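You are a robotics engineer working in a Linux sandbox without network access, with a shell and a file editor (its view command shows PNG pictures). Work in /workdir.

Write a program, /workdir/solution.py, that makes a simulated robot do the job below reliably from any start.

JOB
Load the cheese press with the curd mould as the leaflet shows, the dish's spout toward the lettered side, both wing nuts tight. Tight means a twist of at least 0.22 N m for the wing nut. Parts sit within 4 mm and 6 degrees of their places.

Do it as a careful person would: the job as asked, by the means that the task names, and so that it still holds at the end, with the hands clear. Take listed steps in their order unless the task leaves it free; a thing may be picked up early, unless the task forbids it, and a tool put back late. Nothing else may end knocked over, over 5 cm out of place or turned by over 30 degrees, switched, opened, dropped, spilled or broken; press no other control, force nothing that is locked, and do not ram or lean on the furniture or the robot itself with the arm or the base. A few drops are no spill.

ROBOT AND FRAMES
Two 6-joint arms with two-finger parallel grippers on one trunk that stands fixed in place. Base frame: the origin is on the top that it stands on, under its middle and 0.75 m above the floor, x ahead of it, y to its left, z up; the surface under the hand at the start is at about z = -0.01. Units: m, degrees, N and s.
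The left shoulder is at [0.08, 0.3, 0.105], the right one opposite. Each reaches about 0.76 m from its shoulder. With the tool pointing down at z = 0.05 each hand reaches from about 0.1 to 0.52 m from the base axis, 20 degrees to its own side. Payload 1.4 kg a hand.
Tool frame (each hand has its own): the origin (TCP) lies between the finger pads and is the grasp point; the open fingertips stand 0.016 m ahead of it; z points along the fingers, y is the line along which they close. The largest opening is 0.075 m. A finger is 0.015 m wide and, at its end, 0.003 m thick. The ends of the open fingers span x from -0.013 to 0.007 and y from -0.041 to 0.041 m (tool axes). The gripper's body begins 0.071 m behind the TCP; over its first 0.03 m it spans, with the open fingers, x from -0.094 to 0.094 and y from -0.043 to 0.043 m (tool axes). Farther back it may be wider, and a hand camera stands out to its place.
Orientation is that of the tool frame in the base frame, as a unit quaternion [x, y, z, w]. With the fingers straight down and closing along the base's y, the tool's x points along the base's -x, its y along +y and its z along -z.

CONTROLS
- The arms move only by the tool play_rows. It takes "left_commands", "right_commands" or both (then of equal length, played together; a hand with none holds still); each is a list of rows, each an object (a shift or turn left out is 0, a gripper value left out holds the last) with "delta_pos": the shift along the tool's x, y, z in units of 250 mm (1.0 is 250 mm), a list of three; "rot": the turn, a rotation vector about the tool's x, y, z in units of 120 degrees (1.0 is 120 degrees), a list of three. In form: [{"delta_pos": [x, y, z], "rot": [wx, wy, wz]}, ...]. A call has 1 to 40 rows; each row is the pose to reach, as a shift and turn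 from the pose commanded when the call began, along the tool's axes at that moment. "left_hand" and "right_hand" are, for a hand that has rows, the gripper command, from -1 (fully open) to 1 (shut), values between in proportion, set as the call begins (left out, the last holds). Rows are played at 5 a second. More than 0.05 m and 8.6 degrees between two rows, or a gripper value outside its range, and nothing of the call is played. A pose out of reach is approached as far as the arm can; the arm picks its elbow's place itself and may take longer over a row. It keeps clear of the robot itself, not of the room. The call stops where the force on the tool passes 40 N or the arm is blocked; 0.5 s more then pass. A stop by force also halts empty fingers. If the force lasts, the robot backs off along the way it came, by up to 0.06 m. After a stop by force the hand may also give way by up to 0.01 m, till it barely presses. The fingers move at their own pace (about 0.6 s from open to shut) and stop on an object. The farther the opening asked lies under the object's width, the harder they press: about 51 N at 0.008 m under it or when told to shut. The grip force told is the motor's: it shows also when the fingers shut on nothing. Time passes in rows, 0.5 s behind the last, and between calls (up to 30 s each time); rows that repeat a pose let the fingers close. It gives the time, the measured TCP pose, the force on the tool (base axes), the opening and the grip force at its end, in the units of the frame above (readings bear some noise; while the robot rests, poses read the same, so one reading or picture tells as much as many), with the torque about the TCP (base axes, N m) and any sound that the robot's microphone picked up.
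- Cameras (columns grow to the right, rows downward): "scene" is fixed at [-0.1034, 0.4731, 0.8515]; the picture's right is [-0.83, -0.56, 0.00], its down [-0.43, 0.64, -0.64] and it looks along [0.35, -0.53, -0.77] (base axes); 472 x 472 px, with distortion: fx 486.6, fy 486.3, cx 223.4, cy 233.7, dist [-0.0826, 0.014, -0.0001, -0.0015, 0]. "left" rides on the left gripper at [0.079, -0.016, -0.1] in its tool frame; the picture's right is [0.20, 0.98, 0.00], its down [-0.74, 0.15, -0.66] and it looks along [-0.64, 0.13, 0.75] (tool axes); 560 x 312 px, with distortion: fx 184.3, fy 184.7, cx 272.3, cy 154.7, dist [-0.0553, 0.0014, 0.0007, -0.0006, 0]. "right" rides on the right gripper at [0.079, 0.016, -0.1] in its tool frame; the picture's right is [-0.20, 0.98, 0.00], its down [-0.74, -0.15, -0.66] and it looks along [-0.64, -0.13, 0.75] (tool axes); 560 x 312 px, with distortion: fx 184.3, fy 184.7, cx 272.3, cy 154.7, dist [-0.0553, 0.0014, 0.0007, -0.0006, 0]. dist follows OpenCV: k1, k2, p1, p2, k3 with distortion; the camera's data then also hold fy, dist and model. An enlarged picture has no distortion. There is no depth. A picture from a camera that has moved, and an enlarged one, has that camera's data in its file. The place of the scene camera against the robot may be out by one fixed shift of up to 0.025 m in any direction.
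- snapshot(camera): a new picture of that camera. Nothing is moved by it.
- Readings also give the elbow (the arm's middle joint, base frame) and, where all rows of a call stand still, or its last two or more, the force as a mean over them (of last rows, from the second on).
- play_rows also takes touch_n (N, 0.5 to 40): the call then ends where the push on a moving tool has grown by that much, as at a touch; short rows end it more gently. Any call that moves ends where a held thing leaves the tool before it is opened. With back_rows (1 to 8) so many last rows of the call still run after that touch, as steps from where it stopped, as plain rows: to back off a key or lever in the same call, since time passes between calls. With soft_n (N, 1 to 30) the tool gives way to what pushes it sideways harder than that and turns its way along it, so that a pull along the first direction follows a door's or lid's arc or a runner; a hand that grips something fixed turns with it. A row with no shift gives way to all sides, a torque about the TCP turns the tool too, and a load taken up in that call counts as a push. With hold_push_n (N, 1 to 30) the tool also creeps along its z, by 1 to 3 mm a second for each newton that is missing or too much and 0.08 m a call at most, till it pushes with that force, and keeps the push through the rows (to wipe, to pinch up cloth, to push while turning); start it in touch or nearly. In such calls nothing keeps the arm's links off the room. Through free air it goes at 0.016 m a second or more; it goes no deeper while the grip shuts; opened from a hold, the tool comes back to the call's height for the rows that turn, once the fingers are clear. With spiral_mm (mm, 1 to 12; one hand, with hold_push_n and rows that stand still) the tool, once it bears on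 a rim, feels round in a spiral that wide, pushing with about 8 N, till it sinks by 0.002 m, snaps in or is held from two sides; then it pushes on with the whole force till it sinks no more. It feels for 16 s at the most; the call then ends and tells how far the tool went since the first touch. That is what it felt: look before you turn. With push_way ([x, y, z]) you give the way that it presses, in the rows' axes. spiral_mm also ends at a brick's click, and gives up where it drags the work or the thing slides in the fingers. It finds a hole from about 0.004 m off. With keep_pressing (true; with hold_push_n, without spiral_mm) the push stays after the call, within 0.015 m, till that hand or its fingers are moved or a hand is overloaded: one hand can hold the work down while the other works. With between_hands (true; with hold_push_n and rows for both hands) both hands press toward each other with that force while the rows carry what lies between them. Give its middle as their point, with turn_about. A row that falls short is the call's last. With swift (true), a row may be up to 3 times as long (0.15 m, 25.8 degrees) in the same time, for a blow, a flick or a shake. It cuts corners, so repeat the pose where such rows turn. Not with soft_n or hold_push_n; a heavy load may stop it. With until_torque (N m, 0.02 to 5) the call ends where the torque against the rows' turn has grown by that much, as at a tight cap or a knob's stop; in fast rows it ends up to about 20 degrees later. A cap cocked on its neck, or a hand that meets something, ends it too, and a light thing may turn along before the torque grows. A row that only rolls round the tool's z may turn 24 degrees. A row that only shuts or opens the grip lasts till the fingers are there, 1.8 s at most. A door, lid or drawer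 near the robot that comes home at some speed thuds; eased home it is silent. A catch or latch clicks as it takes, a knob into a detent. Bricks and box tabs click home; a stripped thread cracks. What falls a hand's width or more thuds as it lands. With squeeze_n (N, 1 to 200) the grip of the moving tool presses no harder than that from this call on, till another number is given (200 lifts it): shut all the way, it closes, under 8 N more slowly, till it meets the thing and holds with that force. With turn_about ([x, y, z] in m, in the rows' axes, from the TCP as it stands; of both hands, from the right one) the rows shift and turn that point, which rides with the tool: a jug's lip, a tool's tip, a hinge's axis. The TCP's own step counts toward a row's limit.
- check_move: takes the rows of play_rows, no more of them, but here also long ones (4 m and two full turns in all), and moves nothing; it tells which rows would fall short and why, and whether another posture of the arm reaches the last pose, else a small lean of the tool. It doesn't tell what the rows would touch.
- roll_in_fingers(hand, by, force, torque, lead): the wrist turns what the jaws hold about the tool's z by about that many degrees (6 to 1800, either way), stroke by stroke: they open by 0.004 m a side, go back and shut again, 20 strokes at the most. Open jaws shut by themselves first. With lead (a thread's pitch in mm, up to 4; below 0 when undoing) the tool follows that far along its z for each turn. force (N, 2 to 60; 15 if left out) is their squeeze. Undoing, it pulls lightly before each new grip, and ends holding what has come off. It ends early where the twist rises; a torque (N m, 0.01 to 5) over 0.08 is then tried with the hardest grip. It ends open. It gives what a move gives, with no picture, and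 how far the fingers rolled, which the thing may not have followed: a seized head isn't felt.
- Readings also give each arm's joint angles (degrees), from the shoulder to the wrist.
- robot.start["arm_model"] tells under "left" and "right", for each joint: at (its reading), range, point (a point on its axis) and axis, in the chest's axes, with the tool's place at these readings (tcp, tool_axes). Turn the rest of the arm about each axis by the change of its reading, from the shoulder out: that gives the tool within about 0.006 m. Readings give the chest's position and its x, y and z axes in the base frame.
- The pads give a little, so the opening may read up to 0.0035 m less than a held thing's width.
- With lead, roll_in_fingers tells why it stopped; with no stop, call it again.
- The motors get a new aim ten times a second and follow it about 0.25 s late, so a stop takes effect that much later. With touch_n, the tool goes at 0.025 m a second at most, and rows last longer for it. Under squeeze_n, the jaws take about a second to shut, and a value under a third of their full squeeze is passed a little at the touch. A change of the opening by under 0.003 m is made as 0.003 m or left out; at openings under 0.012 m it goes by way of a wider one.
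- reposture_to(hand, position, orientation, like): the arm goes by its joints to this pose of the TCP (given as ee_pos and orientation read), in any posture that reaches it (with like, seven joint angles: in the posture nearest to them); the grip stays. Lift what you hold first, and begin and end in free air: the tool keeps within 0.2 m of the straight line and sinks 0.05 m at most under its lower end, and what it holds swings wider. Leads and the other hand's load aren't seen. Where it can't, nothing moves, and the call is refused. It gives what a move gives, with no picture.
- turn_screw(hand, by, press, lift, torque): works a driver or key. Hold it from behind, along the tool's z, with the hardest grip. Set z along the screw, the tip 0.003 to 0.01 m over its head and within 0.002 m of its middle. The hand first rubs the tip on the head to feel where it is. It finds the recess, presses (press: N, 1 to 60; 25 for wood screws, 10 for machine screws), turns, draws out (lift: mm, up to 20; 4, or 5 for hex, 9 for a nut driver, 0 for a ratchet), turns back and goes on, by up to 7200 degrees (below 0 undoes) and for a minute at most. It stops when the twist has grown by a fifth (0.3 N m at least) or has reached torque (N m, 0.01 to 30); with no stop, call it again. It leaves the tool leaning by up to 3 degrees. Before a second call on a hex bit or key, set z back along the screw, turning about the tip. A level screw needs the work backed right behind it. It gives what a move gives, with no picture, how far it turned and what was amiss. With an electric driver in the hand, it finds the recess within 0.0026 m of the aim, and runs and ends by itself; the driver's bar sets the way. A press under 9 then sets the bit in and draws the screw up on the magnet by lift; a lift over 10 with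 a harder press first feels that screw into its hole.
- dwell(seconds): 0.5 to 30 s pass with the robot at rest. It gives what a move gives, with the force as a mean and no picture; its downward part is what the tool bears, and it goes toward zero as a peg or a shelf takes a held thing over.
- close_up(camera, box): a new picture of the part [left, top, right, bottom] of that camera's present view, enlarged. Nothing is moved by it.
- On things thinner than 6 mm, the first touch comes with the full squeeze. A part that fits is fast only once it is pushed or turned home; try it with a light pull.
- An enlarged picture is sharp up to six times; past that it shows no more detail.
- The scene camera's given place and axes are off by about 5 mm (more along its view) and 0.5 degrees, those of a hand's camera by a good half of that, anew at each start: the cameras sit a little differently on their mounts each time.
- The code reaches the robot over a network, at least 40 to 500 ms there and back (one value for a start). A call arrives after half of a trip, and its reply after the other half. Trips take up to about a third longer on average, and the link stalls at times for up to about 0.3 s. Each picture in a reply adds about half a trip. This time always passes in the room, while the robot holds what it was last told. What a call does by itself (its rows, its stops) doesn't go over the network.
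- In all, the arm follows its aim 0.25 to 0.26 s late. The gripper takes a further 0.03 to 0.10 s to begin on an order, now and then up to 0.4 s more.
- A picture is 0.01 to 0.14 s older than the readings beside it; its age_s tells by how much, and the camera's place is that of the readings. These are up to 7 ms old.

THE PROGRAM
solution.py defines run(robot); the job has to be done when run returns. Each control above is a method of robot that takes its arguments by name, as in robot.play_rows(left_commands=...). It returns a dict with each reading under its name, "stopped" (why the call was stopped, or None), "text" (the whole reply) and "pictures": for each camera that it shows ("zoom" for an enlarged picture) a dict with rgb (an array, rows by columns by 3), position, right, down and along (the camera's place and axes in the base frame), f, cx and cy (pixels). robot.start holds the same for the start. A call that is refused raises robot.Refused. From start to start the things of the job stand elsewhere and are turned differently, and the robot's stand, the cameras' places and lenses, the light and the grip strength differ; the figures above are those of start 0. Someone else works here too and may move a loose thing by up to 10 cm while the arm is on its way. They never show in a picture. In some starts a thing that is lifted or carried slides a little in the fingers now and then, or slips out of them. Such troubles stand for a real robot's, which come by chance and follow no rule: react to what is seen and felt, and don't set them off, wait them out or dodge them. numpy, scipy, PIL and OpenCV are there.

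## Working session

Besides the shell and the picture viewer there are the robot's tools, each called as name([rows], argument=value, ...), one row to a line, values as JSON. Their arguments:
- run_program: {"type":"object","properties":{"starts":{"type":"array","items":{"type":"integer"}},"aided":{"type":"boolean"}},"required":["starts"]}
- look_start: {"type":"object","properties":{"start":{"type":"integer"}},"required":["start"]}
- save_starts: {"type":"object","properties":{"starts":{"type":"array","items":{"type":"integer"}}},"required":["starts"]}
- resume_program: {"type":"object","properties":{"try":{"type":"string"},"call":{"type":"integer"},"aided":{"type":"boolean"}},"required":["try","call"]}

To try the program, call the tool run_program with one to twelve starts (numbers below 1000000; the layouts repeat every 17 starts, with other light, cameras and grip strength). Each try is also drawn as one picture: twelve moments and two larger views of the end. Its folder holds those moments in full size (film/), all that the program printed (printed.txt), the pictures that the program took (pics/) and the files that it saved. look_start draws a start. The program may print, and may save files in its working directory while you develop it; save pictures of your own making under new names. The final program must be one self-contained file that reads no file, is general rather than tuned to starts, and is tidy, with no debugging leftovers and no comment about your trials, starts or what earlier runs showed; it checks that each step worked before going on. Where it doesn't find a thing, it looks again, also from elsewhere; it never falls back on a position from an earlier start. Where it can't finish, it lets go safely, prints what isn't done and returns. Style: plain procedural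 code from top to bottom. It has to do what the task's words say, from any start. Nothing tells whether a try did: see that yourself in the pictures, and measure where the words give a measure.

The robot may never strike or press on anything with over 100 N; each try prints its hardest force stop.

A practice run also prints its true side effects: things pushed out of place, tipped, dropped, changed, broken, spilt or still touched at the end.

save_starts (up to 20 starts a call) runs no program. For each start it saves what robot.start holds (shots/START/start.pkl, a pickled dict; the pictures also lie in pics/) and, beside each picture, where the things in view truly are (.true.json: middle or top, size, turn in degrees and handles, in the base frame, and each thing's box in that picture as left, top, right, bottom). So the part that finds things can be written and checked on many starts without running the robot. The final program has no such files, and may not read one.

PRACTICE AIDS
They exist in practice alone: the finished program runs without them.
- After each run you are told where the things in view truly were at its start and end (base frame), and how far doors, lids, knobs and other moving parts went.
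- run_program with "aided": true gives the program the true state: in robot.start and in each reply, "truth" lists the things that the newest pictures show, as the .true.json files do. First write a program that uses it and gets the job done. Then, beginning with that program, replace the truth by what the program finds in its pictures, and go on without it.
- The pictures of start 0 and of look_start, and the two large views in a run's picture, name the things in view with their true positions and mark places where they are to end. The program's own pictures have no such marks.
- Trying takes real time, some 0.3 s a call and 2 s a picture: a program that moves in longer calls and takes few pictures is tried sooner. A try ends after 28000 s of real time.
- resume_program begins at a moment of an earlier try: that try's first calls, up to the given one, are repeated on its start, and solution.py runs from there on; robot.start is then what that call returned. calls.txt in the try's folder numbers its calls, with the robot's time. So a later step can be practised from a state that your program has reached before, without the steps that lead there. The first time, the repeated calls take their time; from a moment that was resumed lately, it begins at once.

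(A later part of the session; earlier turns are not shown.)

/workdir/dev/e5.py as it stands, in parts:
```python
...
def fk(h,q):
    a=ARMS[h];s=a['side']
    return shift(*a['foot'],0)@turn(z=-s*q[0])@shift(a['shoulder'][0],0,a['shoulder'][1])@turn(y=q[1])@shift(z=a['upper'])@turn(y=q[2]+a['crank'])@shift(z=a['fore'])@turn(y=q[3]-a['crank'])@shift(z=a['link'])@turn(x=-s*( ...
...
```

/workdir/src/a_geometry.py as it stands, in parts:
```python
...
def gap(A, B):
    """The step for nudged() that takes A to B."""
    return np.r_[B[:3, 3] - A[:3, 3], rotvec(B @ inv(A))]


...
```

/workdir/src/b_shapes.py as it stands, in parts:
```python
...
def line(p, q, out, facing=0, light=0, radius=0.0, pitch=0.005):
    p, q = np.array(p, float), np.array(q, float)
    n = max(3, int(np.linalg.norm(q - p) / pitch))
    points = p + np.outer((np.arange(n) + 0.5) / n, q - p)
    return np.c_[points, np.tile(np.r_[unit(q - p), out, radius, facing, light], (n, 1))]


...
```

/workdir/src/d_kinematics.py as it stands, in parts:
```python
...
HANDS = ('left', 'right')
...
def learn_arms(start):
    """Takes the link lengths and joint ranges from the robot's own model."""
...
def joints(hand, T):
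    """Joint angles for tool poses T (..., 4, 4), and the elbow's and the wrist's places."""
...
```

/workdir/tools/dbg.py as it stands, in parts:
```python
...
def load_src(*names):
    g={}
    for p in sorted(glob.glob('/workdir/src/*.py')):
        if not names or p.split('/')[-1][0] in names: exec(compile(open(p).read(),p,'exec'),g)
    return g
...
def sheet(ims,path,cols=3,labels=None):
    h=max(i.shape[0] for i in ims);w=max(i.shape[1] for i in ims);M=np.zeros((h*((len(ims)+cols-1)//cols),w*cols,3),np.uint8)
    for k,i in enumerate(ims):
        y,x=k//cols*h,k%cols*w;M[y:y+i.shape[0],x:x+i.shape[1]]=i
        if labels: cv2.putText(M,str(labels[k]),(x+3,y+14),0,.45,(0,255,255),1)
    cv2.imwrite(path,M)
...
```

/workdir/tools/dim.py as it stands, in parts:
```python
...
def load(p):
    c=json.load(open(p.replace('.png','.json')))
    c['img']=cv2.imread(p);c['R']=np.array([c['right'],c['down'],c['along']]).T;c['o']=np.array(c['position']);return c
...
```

View /tmp/a.png

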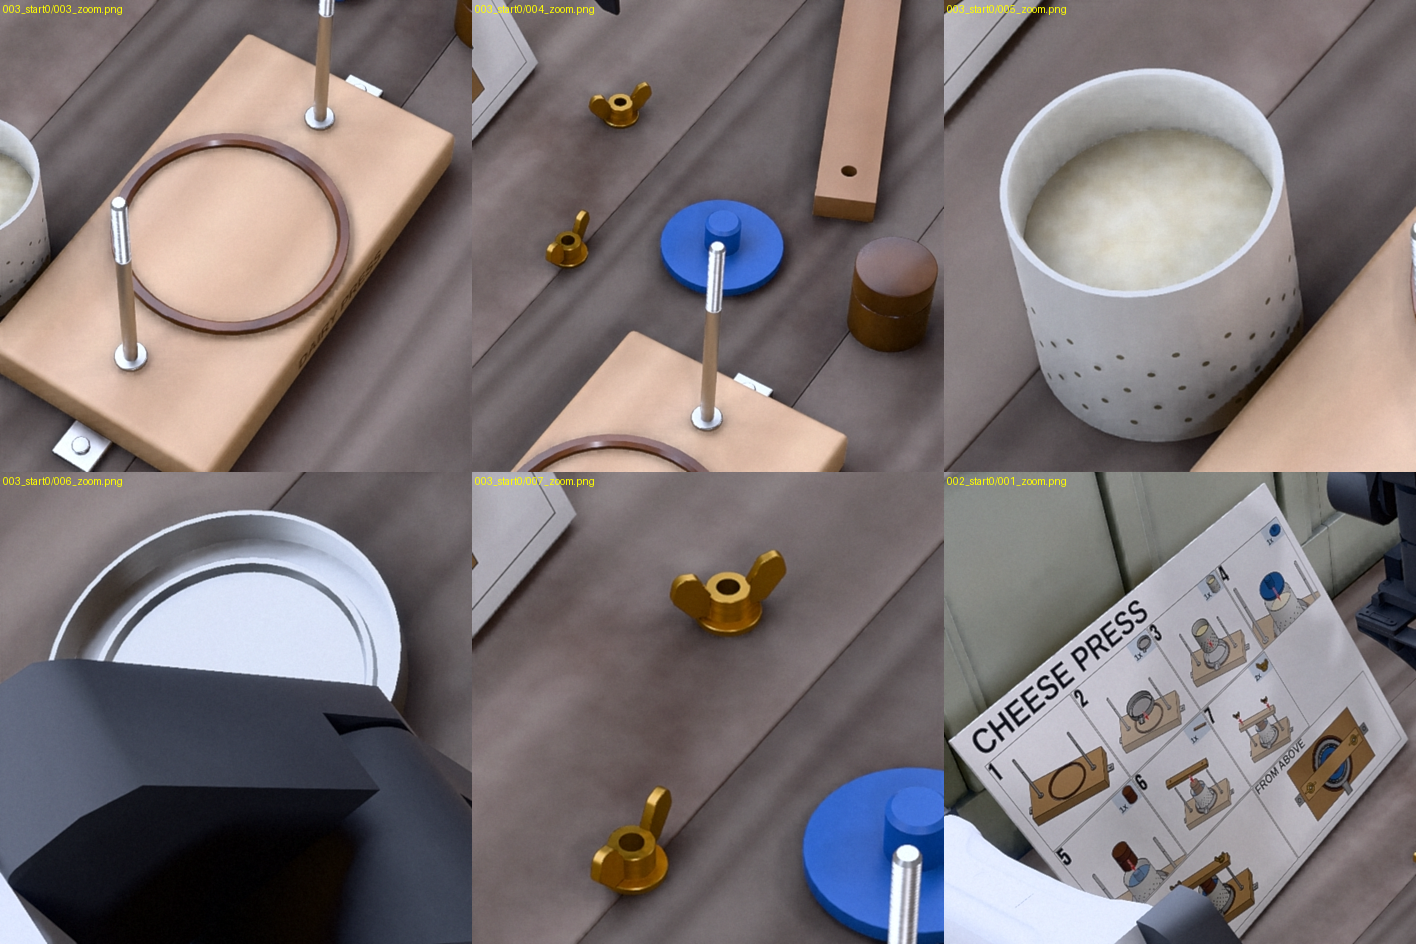

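View /tmp/b.png

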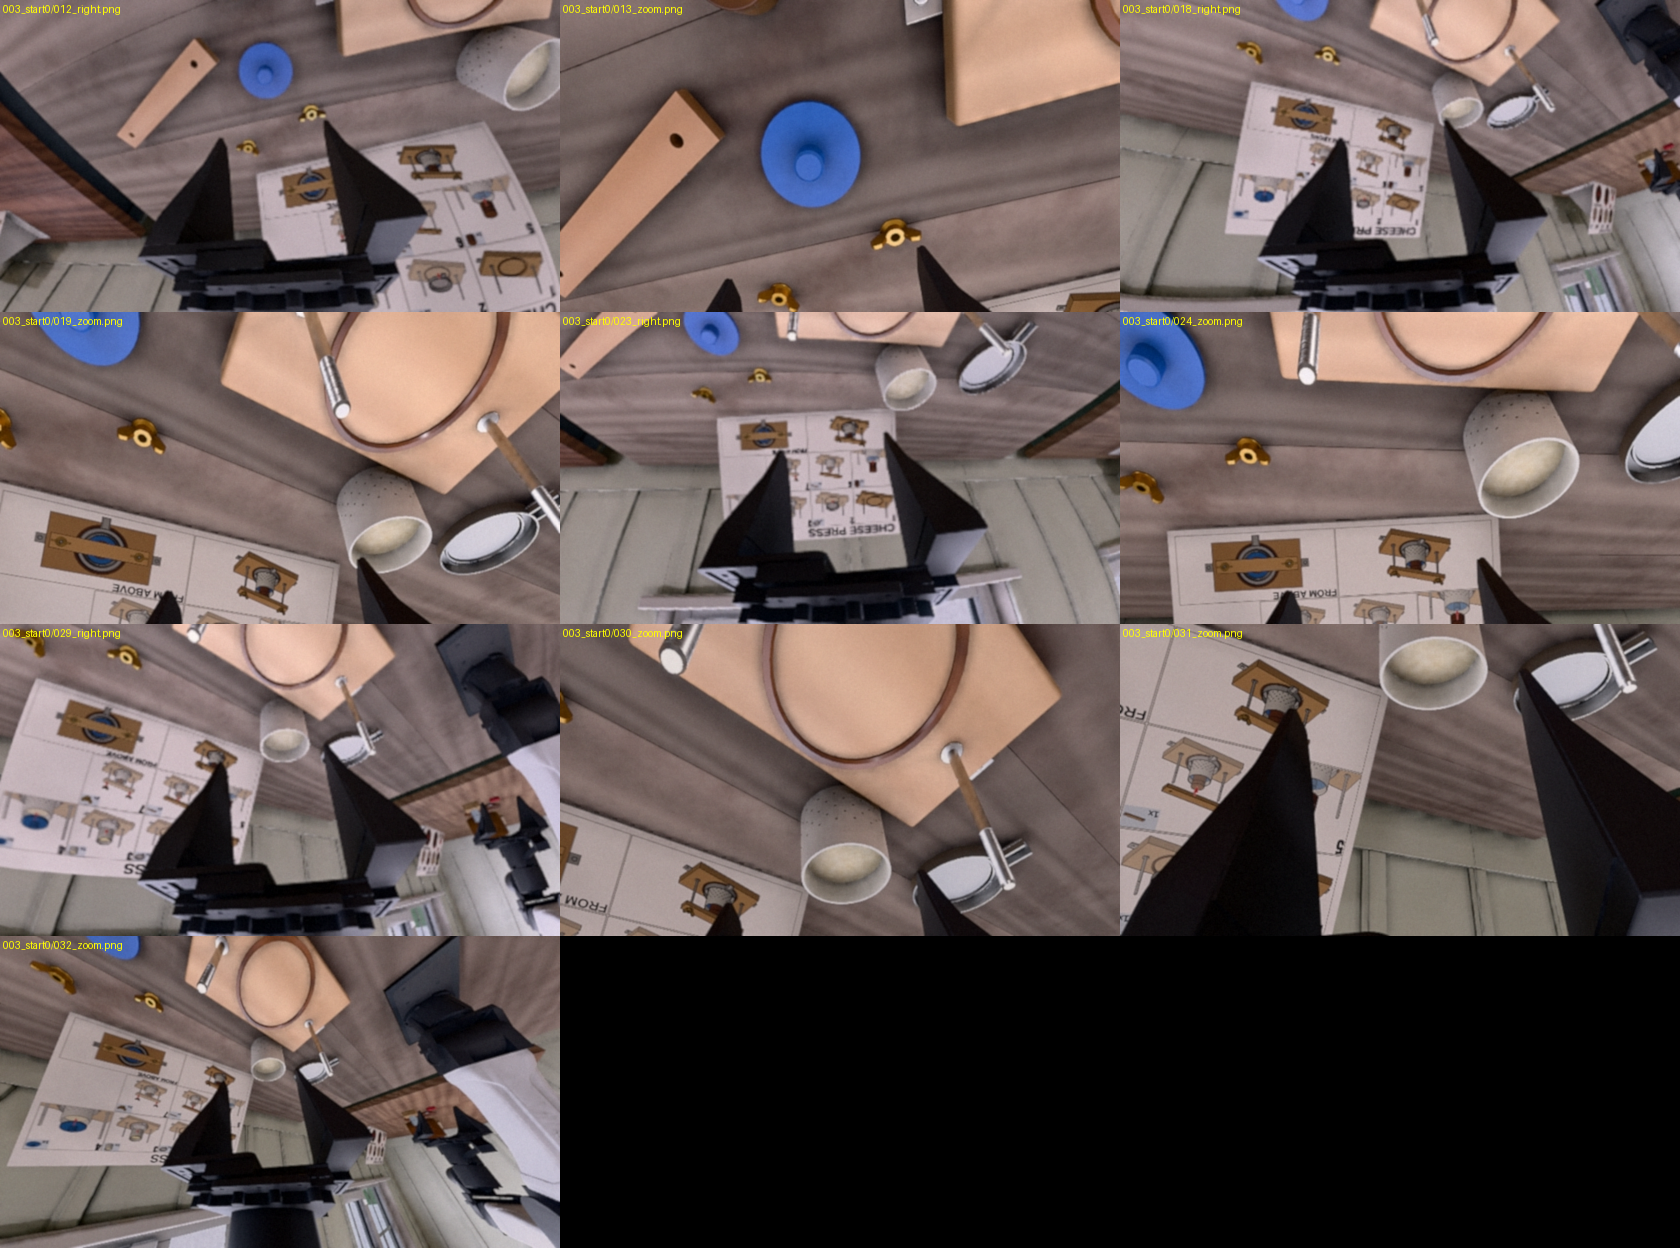

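View /tmp/c.png

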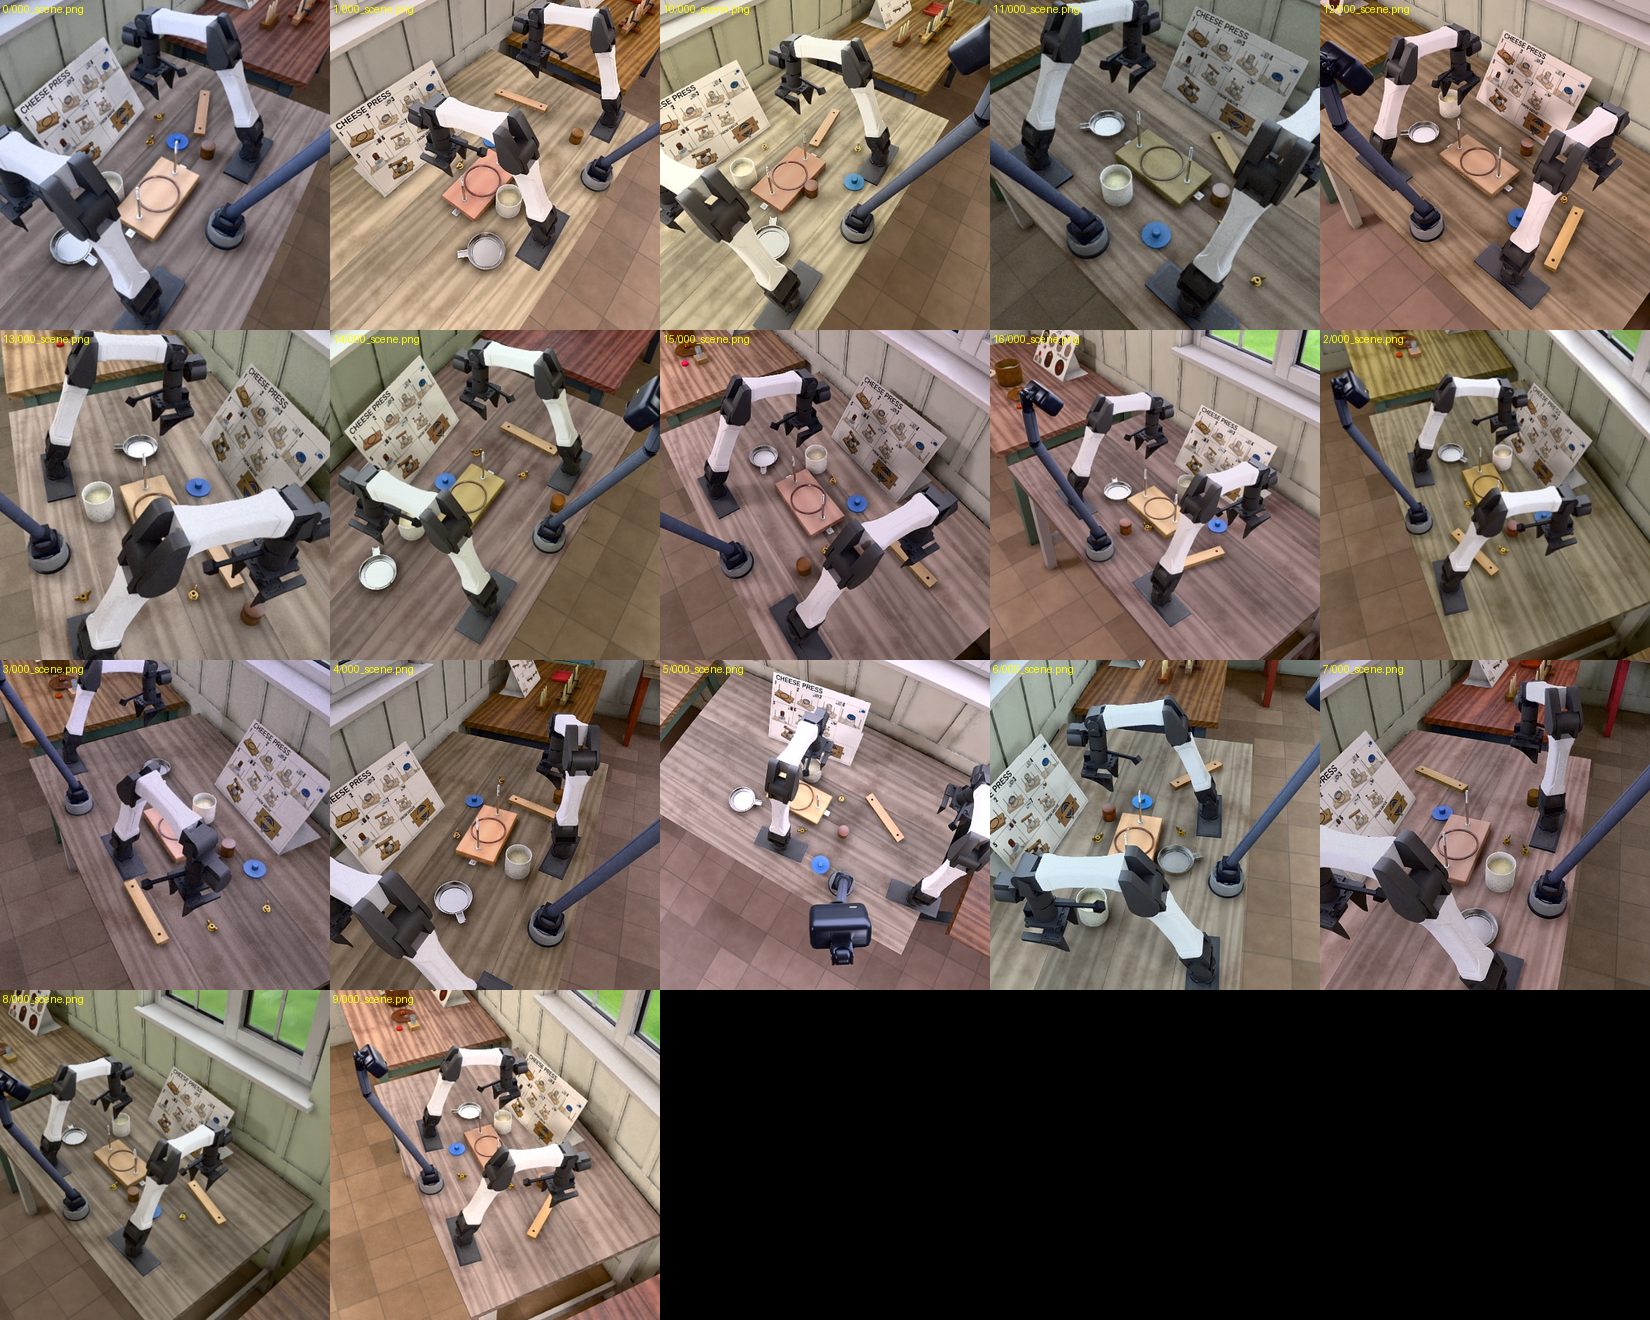

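```bash
cd /workdir && cat > /tmp/t.py <<'E'
import sys;sys.path.insert(0,'tools')
from dbg import *
g=load_src();globals().update(g)
exec(open('dev/e5.py').read().split('def run')[0])
for run in('007_start11','007_start12'):
    L=pickle.load(open(f'runs/{run}/log.pkl','rb'))
    learn_arms(L[0][1])
    for h in HANDS:
        A=[];B=[];tags=[]
        prev=None
        for tag,r,_ in L[1:]:
            if 'cmd' not in r: continue
            if (r['cmd'][1,3]>0)!=(h=='left'): continue
            T=np.eye(4);T[:3,:3]=Rotation.from_quat(r[h+'_orientation']).as_matrix();T[:3,3]=r[h+'_ee_pos']
            q=joints(h,T)[0];qc=joints(h,r['cmd'])[0]
            J=np.array([gap(fk(h,q),fk(h,q+e*.01))/.01 for e in np.eye(6)]);J[:,:3]*=180/np.pi
            tau=J@np.r_[r[h+'_contact_force'],r[h+'_wrist_torque']]
            A.append(qc-q);B.append(tau);tags.append(tag)
        A=np.array(A);B=np.array(B)
        print(run,h,len(A))
        for j in range(6):
            p=np.polyfit(A[:,j],B[:,j],1);res=B[:,j]-np.polyval(p,A[:,j])
            m=np.array(tags)=='rand'
            print('  j',j,'k Nm/deg %.3f off %.3f res %.3f -> deg %.2f'%(p[0],p[1],res.std(),res.std()/abs(p[0])),'rand leads',np.sort(A[m,j]).round(2))
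E
python3 /tmp/t.py; sed -n 1,3p runs/007_start11/calls.txt | cut -c1-400
```

```text
007_start11 left 77
  j 0 k Nm/deg -0.366 off 0.037 res 0.166 -> deg 0.45 rand leads [-0.77 -0.62 -0.56 -0.53 -0.15  0.45  0.45  0.47  0.48  0.51  0.63  0.64  0.64  0.66]
  j 1 k Nm/deg 0.330 off 0.085 res 0.242 -> deg 0.73 rand leads [-1.26 -1.23 -1.23 -1.01 -1.   -0.7  -0.25  0.3   0.36  0.57  0.63  0.72  0.8   0.97]
  j 2 k Nm/deg -1.099 off -0.231 res 0.422 -> deg 0.38 rand leads [-1.59 -1.53 -1.27 -1.04 -0.86 -0.42  0.02  0.06  0.41  0.54  0.8   0.89  1.02  1.18]
  j 3 k Nm/deg 0.518 off -0.022 res 0.529 -> deg 1.02 rand leads [-1.08 -1.08 -0.91 -0.89 -0.65 -0.32  0.18  0.52  0.57  0.6   0.6   0.74  0.85  1.  ]
  j 4 k Nm/deg 0.100 off -0.017 res 0.138 -> deg 1.39 rand leads [-1.16 -0.92 -0.75 -0.65 -0.59 -0.54 -0.52 -0.34  0.31  0.56  0.6   0.7   0.88  1.43]
  j 5 k Nm/deg -0.104 off 0.003 res 0.043 -> deg 0.41 rand leads [-1.48 -1.13 -0.84 -0.66 -0.59 -0.32  0.37  0.4   0.68  0.77  0.77  0.86  0.9   1.16]
007_start11 right 22
  j 0 k Nm/deg -0.337 off 0.027 res 0.154 -> deg 0.46 rand leads [-0.33 -0.33 -0.31 -0.3  -0.17 -0.16 -0.16 -0.04  0.17  0.27  0.39  0.4   0.7   0.81]
  j 1 k Nm/deg -0.028 off 0.048 res 0.317 -> deg 11.40 rand leads [-1.06 -1.03 -0.96 -0.95 -0.88 -0.87 -0.8   0.49  0.58  0.71  0.72  0.74  0.91  1.27]
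  j 2 k Nm/deg -0.765 off 0.023 res 0.473 -> deg 0.62 rand leads [-1.38 -1.24 -1.03 -0.98 -0.98 -0.92 -0.38  0.2   0.22  0.65  0.95  1.12  1.31  1.41]
  j 3 k Nm/deg -0.081 off -0.116 res 0.551 -> deg 6.78 rand leads [-1.2  -1.18 -0.9  -0.78 -0.7  -0.39 -0.25 -0.14  0.15  0.2   0.32  0.38  0.75  1.07]
  j 4 k Nm/deg -0.022 off -0.014 res 0.128 -> deg 5.95 rand leads [-1.09 -1.08 -1.   -0.97 -0.95 -0.8  -0.62  0.33  0.62  0.62  0.75  0.76  0.92  1.25]
  j 5 k Nm/deg -0.034 off 0.017 res 0.044 -> deg 1.27 rand leads [-1.84 -1.83 -1.12 -1.02 -0.8  -0.7  -0.59 -0.56  0.76  0.78  1.27  1.33  1.45  1.46]
007_start12 left 77
  j 0 k Nm/deg -0.436 off 0.008 res 0.165 -> deg 0.38 rand leads [-0.73 -0.57 -0.55 -0.36 -0.35  0.36  0.49  0.49  0.5   0.58  0.63  0.65  0.69  0.71]
  j 1 k Nm/deg 0.381 off 0.060 res 0.257 -> deg 0.67 rand leads [-1.05 -0.93 -0.92 -0.76 -0.59 -0.56 -0.36  0.16  0.59  0.63  0.68  0.77  0.98  1.21]
  j 2 k Nm/deg -1.129 off -0.132 res 0.346 -> deg 0.31 rand leads [-1.79 -1.42 -1.25 -1.21 -1.12 -0.99 -0.14 -0.07  0.43  0.79  0.82  0.86  1.06  1.22]
  j 3 k Nm/deg 0.497 off -0.030 res 0.562 -> deg 1.13 rand leads [-1.05 -1.   -0.96 -0.95 -0.92 -0.91  0.37  0.38  0.52  0.74  0.77  0.81  0.86  1.05]
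  j 4 k Nm/deg 0.080 off 0.006 res 0.151 -> deg 1.90 rand leads [-1.31 -1.17 -1.17 -0.85 -0.81 -0.8  -0.69 -0.55 -0.34  0.55  0.56  0.9   1.29  1.52]
  j 5 k Nm/deg -0.100 off 0.004 res 0.047 -> deg 0.47 rand leads [-1.49 -1.36 -1.1  -0.53 -0.52 -0.4   0.79  0.79  0.86  0.86  0.9   0.91  0.96  1.47]
007_start12 right 22
  j 0 k Nm/deg -0.540 off 0.081 res 0.112 -> deg 0.21 rand leads [-0.33 -0.28 -0.27 -0.27 -0.26 -0.25 -0.23  0.31  0.38  0.39  0.39  0.56  0.63  0.66]
  j 1 k Nm/deg 0.033 off -0.020 res 0.514 -> deg 15.43 rand leads [-1.02 -0.99 -0.96 -0.87 -0.78 -0.71 -0.66  0.4   0.51  0.54  0.73  0.79  0.83  0.86]
  j 2 k Nm/deg -0.992 off -0.075 res 0.374 -> deg 0.38 rand leads [-1.37 -1.29 -1.23 -1.22 -1.1  -1.06 -0.62  0.47  0.5   0.74  0.88  0.95  0.97  0.97]
  j 3 k Nm/deg -0.182 off -0.112 res 0.509 -> deg 2.79 rand leads [-1.37 -1.22 -1.04 -1.03 -0.98 -0.8  -0.6  -0.47  0.3   0.75  0.84  0.85  0.87  1.04]
  j 4 k Nm/deg 0.012 off -0.034 res 0.140 -> deg 11.53 rand leads [-0.84 -0.77 -0.77 -0.7  -0.64 -0.62 -0.48  0.6   0.63  0.71  0.82  0.83  0.87  1.06]
  j 5 k Nm/deg -0.044 off 0.014 res 0.055 -> deg 1.26 rand leads [-1.34 -1.09 -1.03 -0.9  -0.78 -0.6  -0.49 -0.46  0.85  0.86  0.98  1.02  1.2   1.45]
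1 1.8 s play_rows
2 2.7 s play_rows
3 3.6 s play_rows
```

```bash
cd /workdir && cat > /tmp/t.py <<'E'
import sys;sys.path.insert(0,'tools')
from dbg import *
g=load_src();globals().update(g)
exec(open('dev/e5.py').read().split('def run')[0])
import matplotlib;matplotlib.use('Agg');import matplotlib.pyplot as plt
fig,ax=plt.subplots(2,6,figsize=(20,8))
for run in('007_start11','007_start12'):
    L=pickle.load(open(f'runs/{run}/log.pkl','rb'))
    learn_arms(L[0][1])
    for h in HANDS:
        A=[];B=[];tags=[]
        for tag,r,_ in L[1:]:
            if 'cmd' not in r: continue
            if (r['cmd'][1,3]>0)!=(h=='left'): continue
            T=np.eye(4);T[:3,:3]=Rotation.from_quat(r[h+'_orientation']).as_matrix();T[:3,3]=r[h+'_ee_pos']
            q=joints(h,T)[0];qc=joints(h,r['cmd'])[0]
            A.append(qc);B.append(q);tags.append(tag)
        A=np.array(A);B=np.array(B);tags=np.array(tags)
        m=np.where(tags=='rand')[0]
        for j in range(6):
            ax[0,j].plot((A[m]-B[m-1])[:,j],(A-B)[m,j],'o');ax[0,j].grid(True)
            k=tags=='ramp'
            if k.any(): ax[1,j].plot(A[k,j]-A[k,j][0],B[k,j]-A[k,j][0],'.-');ax[1,j].grid(True)
plt.tight_layout();plt.savefig('/tmp/a.png',dpi=80)
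E
python3 /tmp/t.py
```

```text
Traceback (most recent call last):
  File "/tmp/t.py", line 5, in <module>
    import matplotlib;matplotlib.use('Agg');import matplotlib.pyplot as plt
    ^^^^^^^^^^^^^^^^^
ModuleNotFoundError: No module named 'matplotlib'
```

View /tmp/a.png

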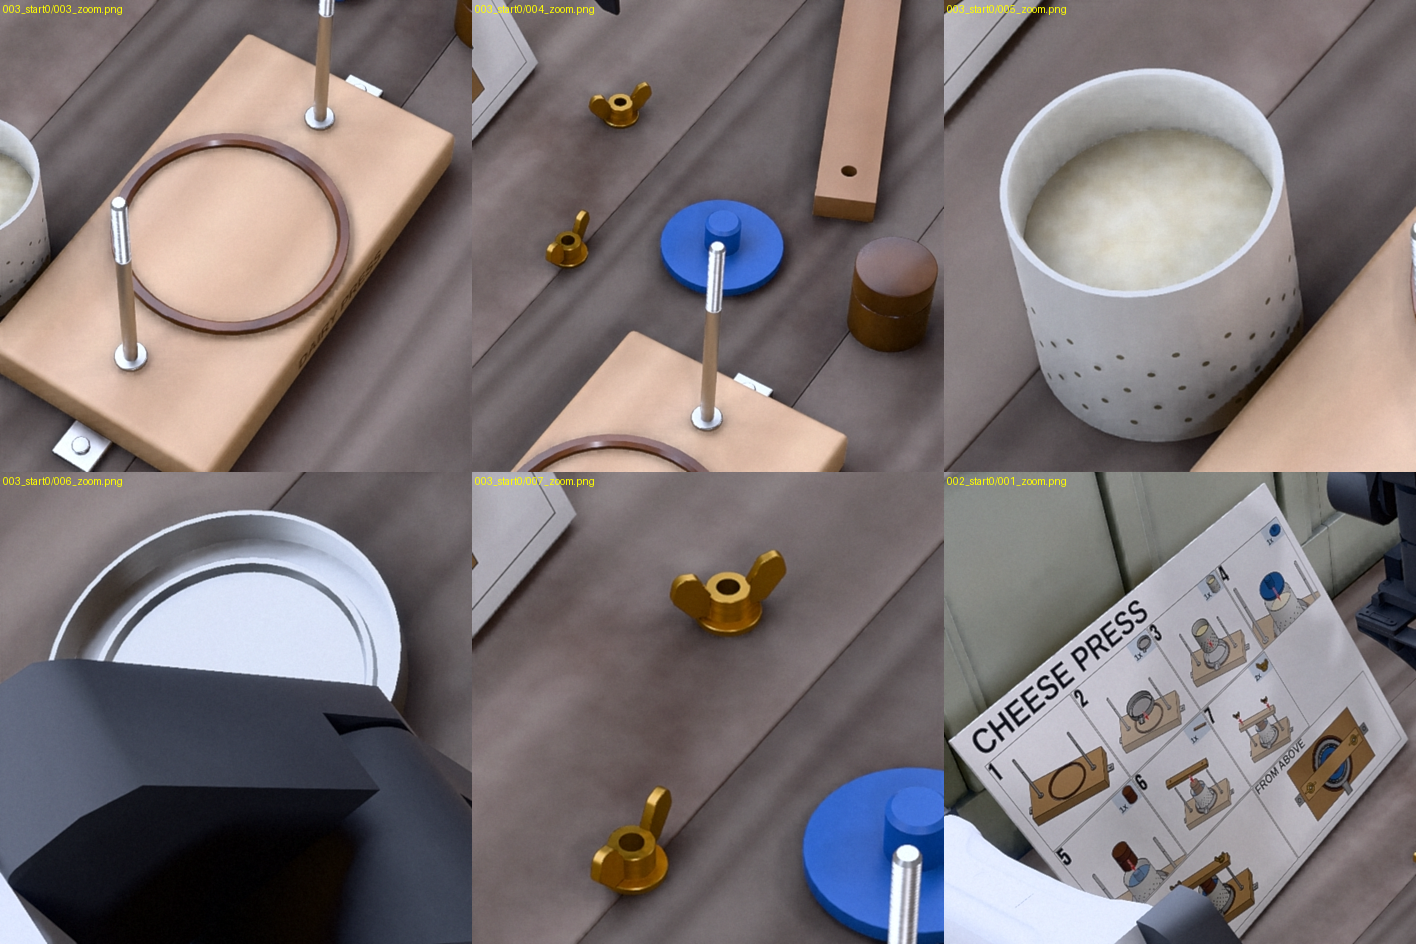

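```bash
cd /workdir && cat >> tools/dbg.py <<'E'

def plot(series,title='',size=(320,260)):
    W,H=size;im=np.full((H,W,3),255,np.uint8)
    X=np.concatenate([s[0] for s in series]);Y=np.concatenate([s[1] for s in series])
    lo=np.array([X.min(),Y.min()]);hi=np.array([X.max(),Y.max()])+1e-9
    f=lambda x,y:(int(36+(x-lo[0])/(hi[0]-lo[0])*(W-44)),int(H-18-(y-lo[1])/(hi[1]-lo[1])*(H-34)))
    for a in(0,1):
        st=10**np.floor(np.log10((hi[a]-lo[a])/2));st*=2 if (hi[a]-lo[a])/st>10 else 1
        for v in np.arange(np.ceil(lo[a]/st),hi[a]/st)*st:
            p,q=(f(v,lo[1]),f(v,hi[1])) if a==0 else (f(lo[0],v),f(hi[0],v))
            cv2.line(im,p,q,(150,150,150) if abs(v)<1e-9 else (225,225,225));cv2.putText(im,'%g'%round(v,5),(p[0]-8,H-4) if a==0 else (1,p[1]+3),0,.32,(0,0,0))
    cols=[(0,0,220),(0,150,0),(220,0,0),(200,0,200),(0,150,200),(0,0,0)]
    for k,s in enumerate(series):
        P=[f(x,y) for x,y in zip(s[0],s[1])]
        for p in P: cv2.circle(im,p,2,cols[k%6],-1)
        if len(s)>2: cv2.polylines(im,[np.array(P)],False,cols[k%6])
    cv2.putText(im,title,(40,11),0,.4,(0,0,0));return im
E
sed -i '/matplotlib/d;/^fig,ax/c\S=[[] for _ in range(12)]' /tmp/t.py
python3 - <<'E'
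s=open('/tmp/t.py').read()
s=s.replace("ax[0,j].plot((A[m]-B[m-1])[:,j],(A-B)[m,j],'o');ax[0,j].grid(True)","S[j].append(((A[m]-B[m-1])[:,j],(A-B)[m,j]))")
s=s.replace("ax[1,j].plot(A[k,j]-A[k,j][0],B[k,j]-A[k,j][0],'.-');ax[1,j].grid(True)","S[6+j].append((A[k,j]-A[k,j][0],B[k,j]-A[k,j][0],'-'))")
s=s.replace("plt.tight_layout();plt.savefig('/tmp/a.png',dpi=80)","sheet([plot(s,'j%d'%(k%6),(280,300)) for k,s in enumerate(S)],'/tmp/p.png',6)")
open('/tmp/t.py','w').write(s)
E
python3 /tmp/t.py
```

```text
(no output)
```

View /tmp/p.png

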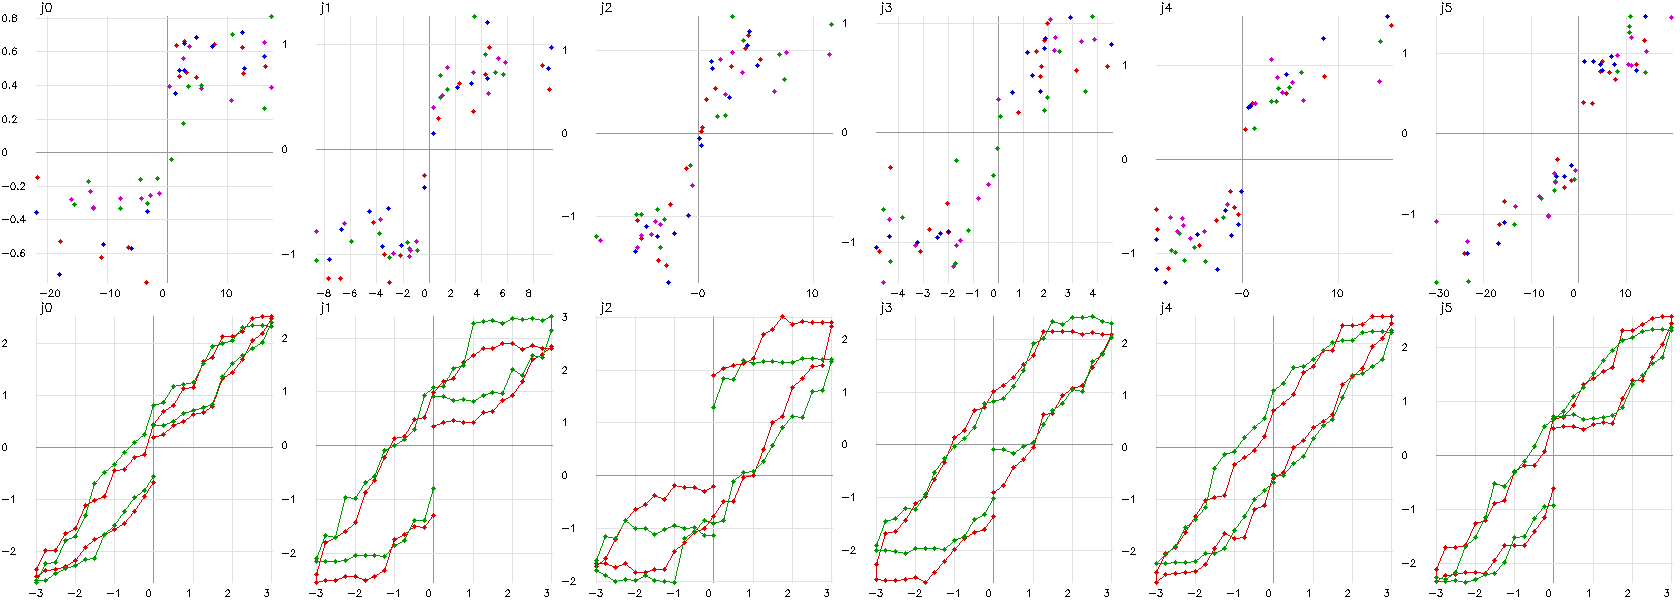

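```bash
cd /workdir && cat > /tmp/t.py <<'E'
import sys;sys.path.insert(0,'tools')
from dbg import *
g=load_src();globals().update(g)
exec(open('dev/e5.py').read().split('def run')[0])
np.set_printoptions(precision=2,suppress=True,linewidth=200,floatmode='fixed',sign=' ')
L=pickle.load(open(f'runs/007_start11/log.pkl','rb'))
learn_arms(L[0][1]);h='left';q0=None
for tag,r,_ in L[1:42]:
    T=np.eye(4);T[:3,:3]=Rotation.from_quat(r[h+'_orientation']).as_matrix();T[:3,3]=r[h+'_ee_pos']
    q=joints(h,T)[0];qc=joints(h,r['cmd'])[0];qr=np.array(r[h+'_joint angles'])[[0,1,3,4,5,6]]
    if q0 is None:q0=qc
    print('%5.2f'%(qc-q0)[0],qr-q0,q-qr,np.array(r[h+'_contact_force']))
print(r['text'])
E
python3 /tmp/t.py
```

```text
 0.00 [ 0.25  0.48 -0.45 -0.84 -0.59  0.55] [-0.09  0.06 -0.08  0.07 -0.02 -0.08] [ 2.10 -1.50  2.20]
 0.00 [ 0.25  0.38 -0.25 -0.84 -0.59  0.55] [-0.07 -0.03  0.04 -0.06 -0.01 -0.05] [ 2.80 -0.80  2.40]
 0.25 [ 0.35  0.38 -0.25 -0.74 -0.49  0.55] [-0.10  0.06 -0.05 -0.04  0.02 -0.00] [ 1.80 -1.40  0.80]
 0.50 [ 0.45  0.38 -0.25 -0.34  0.01  0.55] [-0.03  0.08  0.03 -0.08 -0.00 -0.01] [-0.30  0.20 -0.90]
 0.75 [ 0.65  0.38 -0.25 -0.24  0.21  0.65] [-0.15  0.05  0.03 -0.03 -0.08 -0.16] [-1.10  0.40 -0.80]
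 1.00 [ 0.65  0.38 -0.25 -0.04  0.41  0.65] [-0.02  0.05  0.06 -0.02 -0.03 -0.07] [-2.10 -0.30 -2.80]
 1.25 [ 0.75  0.58 -0.45  0.56  0.51  0.65] [-0.07  0.04  0.00  0.01 -0.00 -0.04] [-3.40  1.20 -2.80]
 1.50 [ 0.85  0.68 -0.45  0.66  0.71  0.75] [-0.07 -0.04  0.07 -0.06 -0.08 -0.16] [-3.50  1.60 -3.40]
 1.75 [ 1.35  0.78 -0.55  0.96  1.21  1.15] [-0.03  0.06  0.01 -0.03 -0.00 -0.09] [-3.60  1.90 -3.70]
 2.00 [ 1.45  0.88 -0.65  1.06  1.31  1.35] [-0.02  0.05  0.01 -0.00  0.06  0.03] [-4.20  0.80 -3.30]
 2.25 [ 1.75  1.18 -0.95  1.26  1.51  1.45] [-0.07  0.00  0.11 -0.13  0.01 -0.06] [-2.80  0.30 -3.60]
 2.50 [ 2.05  1.58 -1.25  1.56  1.91  1.85] [-0.01  0.01  0.04 -0.11  0.04 -0.03] [-2.90  1.50 -3.40]
 2.75 [ 2.25  1.68 -1.55  1.76  2.01  2.05] [-0.06  0.02 -0.02 -0.04  0.09  0.01] [-4.20  1.10 -3.30]
 3.00 [ 2.55  1.78 -1.65  2.06  2.41  2.55] [-0.07  0.07 -0.06  0.03 -0.01 -0.11] [-3.80  1.60 -3.30]
 3.00 [ 2.55  1.78 -1.65  2.06  2.51  2.65] [-0.03  0.03 -0.02  0.03  0.02 -0.06] [-2.80  0.90 -3.80]
 2.75 [ 2.55  1.78 -1.65  2.06  2.51  2.65] [-0.03  0.03 -0.02  0.03  0.02 -0.06] [-3.00  1.20 -3.30]
 2.50 [ 2.45  1.78 -1.65  2.06  2.41  2.55] [ 0.03  0.07 -0.09  0.06  0.11 -0.01] [-2.70  0.50 -3.80]
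 2.25 [ 2.35  1.78 -1.65  2.06  2.41  2.55] [-0.12  0.01 -0.01  0.02 -0.04 -0.12] [-3.20  0.20 -2.70]
 2.00 [ 2.15  1.78 -1.75  2.06  2.31  2.35] [-0.02  0.11 -0.08  0.09  0.03 -0.02] [-1.60  0.70 -2.20]
 1.75 [ 2.15  1.78 -1.75  2.16  2.31  2.25] [-0.02  0.11 -0.08 -0.01  0.03  0.08] [ 0.30 -2.10 -0.90]
 1.50 [ 1.85  1.78 -1.75  2.16  1.91  1.75] [-0.13  0.03 -0.02 -0.02 -0.04 -0.12] [ 1.00 -1.30  1.20]
 1.25 [ 1.75  1.78 -1.75  2.16  1.81  1.65] [-0.09  0.03 -0.02 -0.02  0.05 -0.09] [ 2.00 -1.80  0.10]
 1.00 [ 1.25  1.68 -1.45  1.76  1.51  1.45] [-0.10 -0.01  0.01 -0.07  0.05 -0.01] [ 2.80 -1.50  3.10]
 0.75 [ 1.25  1.58 -1.25  1.56  1.41  1.45] [-0.12 -0.03 -0.01 -0.04  0.03 -0.13] [ 3.70 -1.40  2.70]
 0.50 [ 0.85  1.28 -1.15  1.36  1.01  0.95] [-0.04 -0.03  0.07 -0.08  0.00 -0.03] [ 3.80 -0.40  3.20]
 0.25 [ 0.75  1.28 -1.05  1.26  0.91  0.75] [-0.06 -0.08  0.05 -0.13 -0.05 -0.05] [ 3.90 -1.00  2.40]
 0.00 [ 0.45  0.98 -0.75  0.96  0.61  0.75] [-0.02  0.00 -0.03  0.05  0.10 -0.06] [ 3.70 -0.60  3.10]
-0.25 [-0.05  0.48 -0.45  0.66  0.21  0.05] [-0.08  0.05 -0.05  0.05  0.01  0.02] [ 3.30 -1.40  2.20]
-0.50 [-0.05  0.48 -0.45  0.66  0.01 -0.05] [-0.14 -0.00 -0.04 -0.02 -0.06 -0.14] [ 3.30 -1.20  2.80]
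-0.75 [-0.45  0.18 -0.05  0.36 -0.29 -0.15] [ 0.01 -0.02  0.02 -0.09  0.09 -0.03] [ 3.50 -0.70  3.30]
-1.00 [-0.45  0.18 -0.05  0.16 -0.39 -0.25] [-0.01 -0.04  0.05 -0.02  0.06 -0.05] [ 3.80 -0.60  2.60]
-1.25 [-0.85 -0.12  0.35 -0.24 -0.89 -0.75] [-0.10 -0.09  0.14 -0.09 -0.04 -0.08] [ 3.50 -0.60  1.90]
-1.50 [-1.05 -0.72  1.05 -0.74 -0.89 -0.85] [ 0.03  0.08 -0.04  0.09 -0.06 -0.04] [ 3.60 -1.00  2.30]
-1.75 [-1.15 -0.92  1.15 -0.94 -1.09 -1.15] [ 0.04  0.05 -0.03 -0.05  0.07 -0.05] [ 2.30 -1.20  2.00]
-2.00 [-1.55 -1.52  1.75 -1.14 -1.39 -1.25] [-0.01  0.11 -0.08  0.03  0.07 -0.01] [ 2.70 -1.10  2.80]
-2.25 [-1.55 -1.52  1.75 -1.34 -1.49 -1.55] [-0.11 -0.07  0.09 -0.09 -0.14 -0.11] [ 1.40 -1.10  2.30]
-2.50 [-1.95 -1.72  2.15 -1.64 -1.89 -1.65] [-0.03  0.01 -0.09  0.00 -0.03 -0.06] [ 3.30 -0.50  2.40]
-2.75 [-1.95 -1.82  2.15 -1.74 -1.99 -1.65] [-0.04  0.03 -0.07  0.06 -0.05 -0.05] [ 3.30 -0.70  3.10]
-3.00 [-2.35 -2.42  2.85 -2.24 -2.49 -2.15] [ 0.00  0.04 -0.03 -0.04  0.09  0.04] [ 3.20 -0.10  1.80]
-3.00 [-2.35 -2.62  2.95 -2.54 -2.49 -2.25] [-0.14  0.09 -0.05 -0.02 -0.10 -0.08] [ 2.60 -1.70  3.20]
-2.75 [-2.35 -2.52  2.95 -2.54 -2.39 -2.15] [-0.02  0.02 -0.05 -0.03 -0.05 -0.08] [ 1.40 -0.10 -0.20]
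time: 37.5
left_ee_pos: [0.3282, 0.3057, 0.1986]
left_orientation: [0.002, 0.989, -0.015, 0.15]
left_contact_force: [1.4, -0.1, -0.2]
left_wrist_torque: [0.02, 0.01, 0.02]
left_opening: 0.0751
left_grip_force: 0.1
left_joint angles: [-2.4, -4.8, 0.0, 91.8, 75.9, 87.6, -2.2]
left_elbow: [0.0579, 0.3, 0.368]
right_ee_pos: [0.3977, -0.2939, 0.1244]
right_orientation: [0.003, 1.0, 0.007, -0.006]
right_contact_force: [0.3, 1.2, 0.4]
right_wrist_torque: [-0.01, 0.0, 0.04]
right_opening: 0.0751
right_grip_force: 0.1
right_joint angles: [0.6, 25.4, 0.0, 73.7, 81.6, 89.2, 0.9]
right_elbow: [0.193, -0.299, 0.344]
left joints allow a turn about the tool's z of: [120.0, -130.0]
chest position: [-0.0001, -0.0002, 0.1051]
chest axes: [[1.0, 0.0, 0.0], [0.0, 1.0, 0.0], [0.0, 0.0, 1.0]]
```

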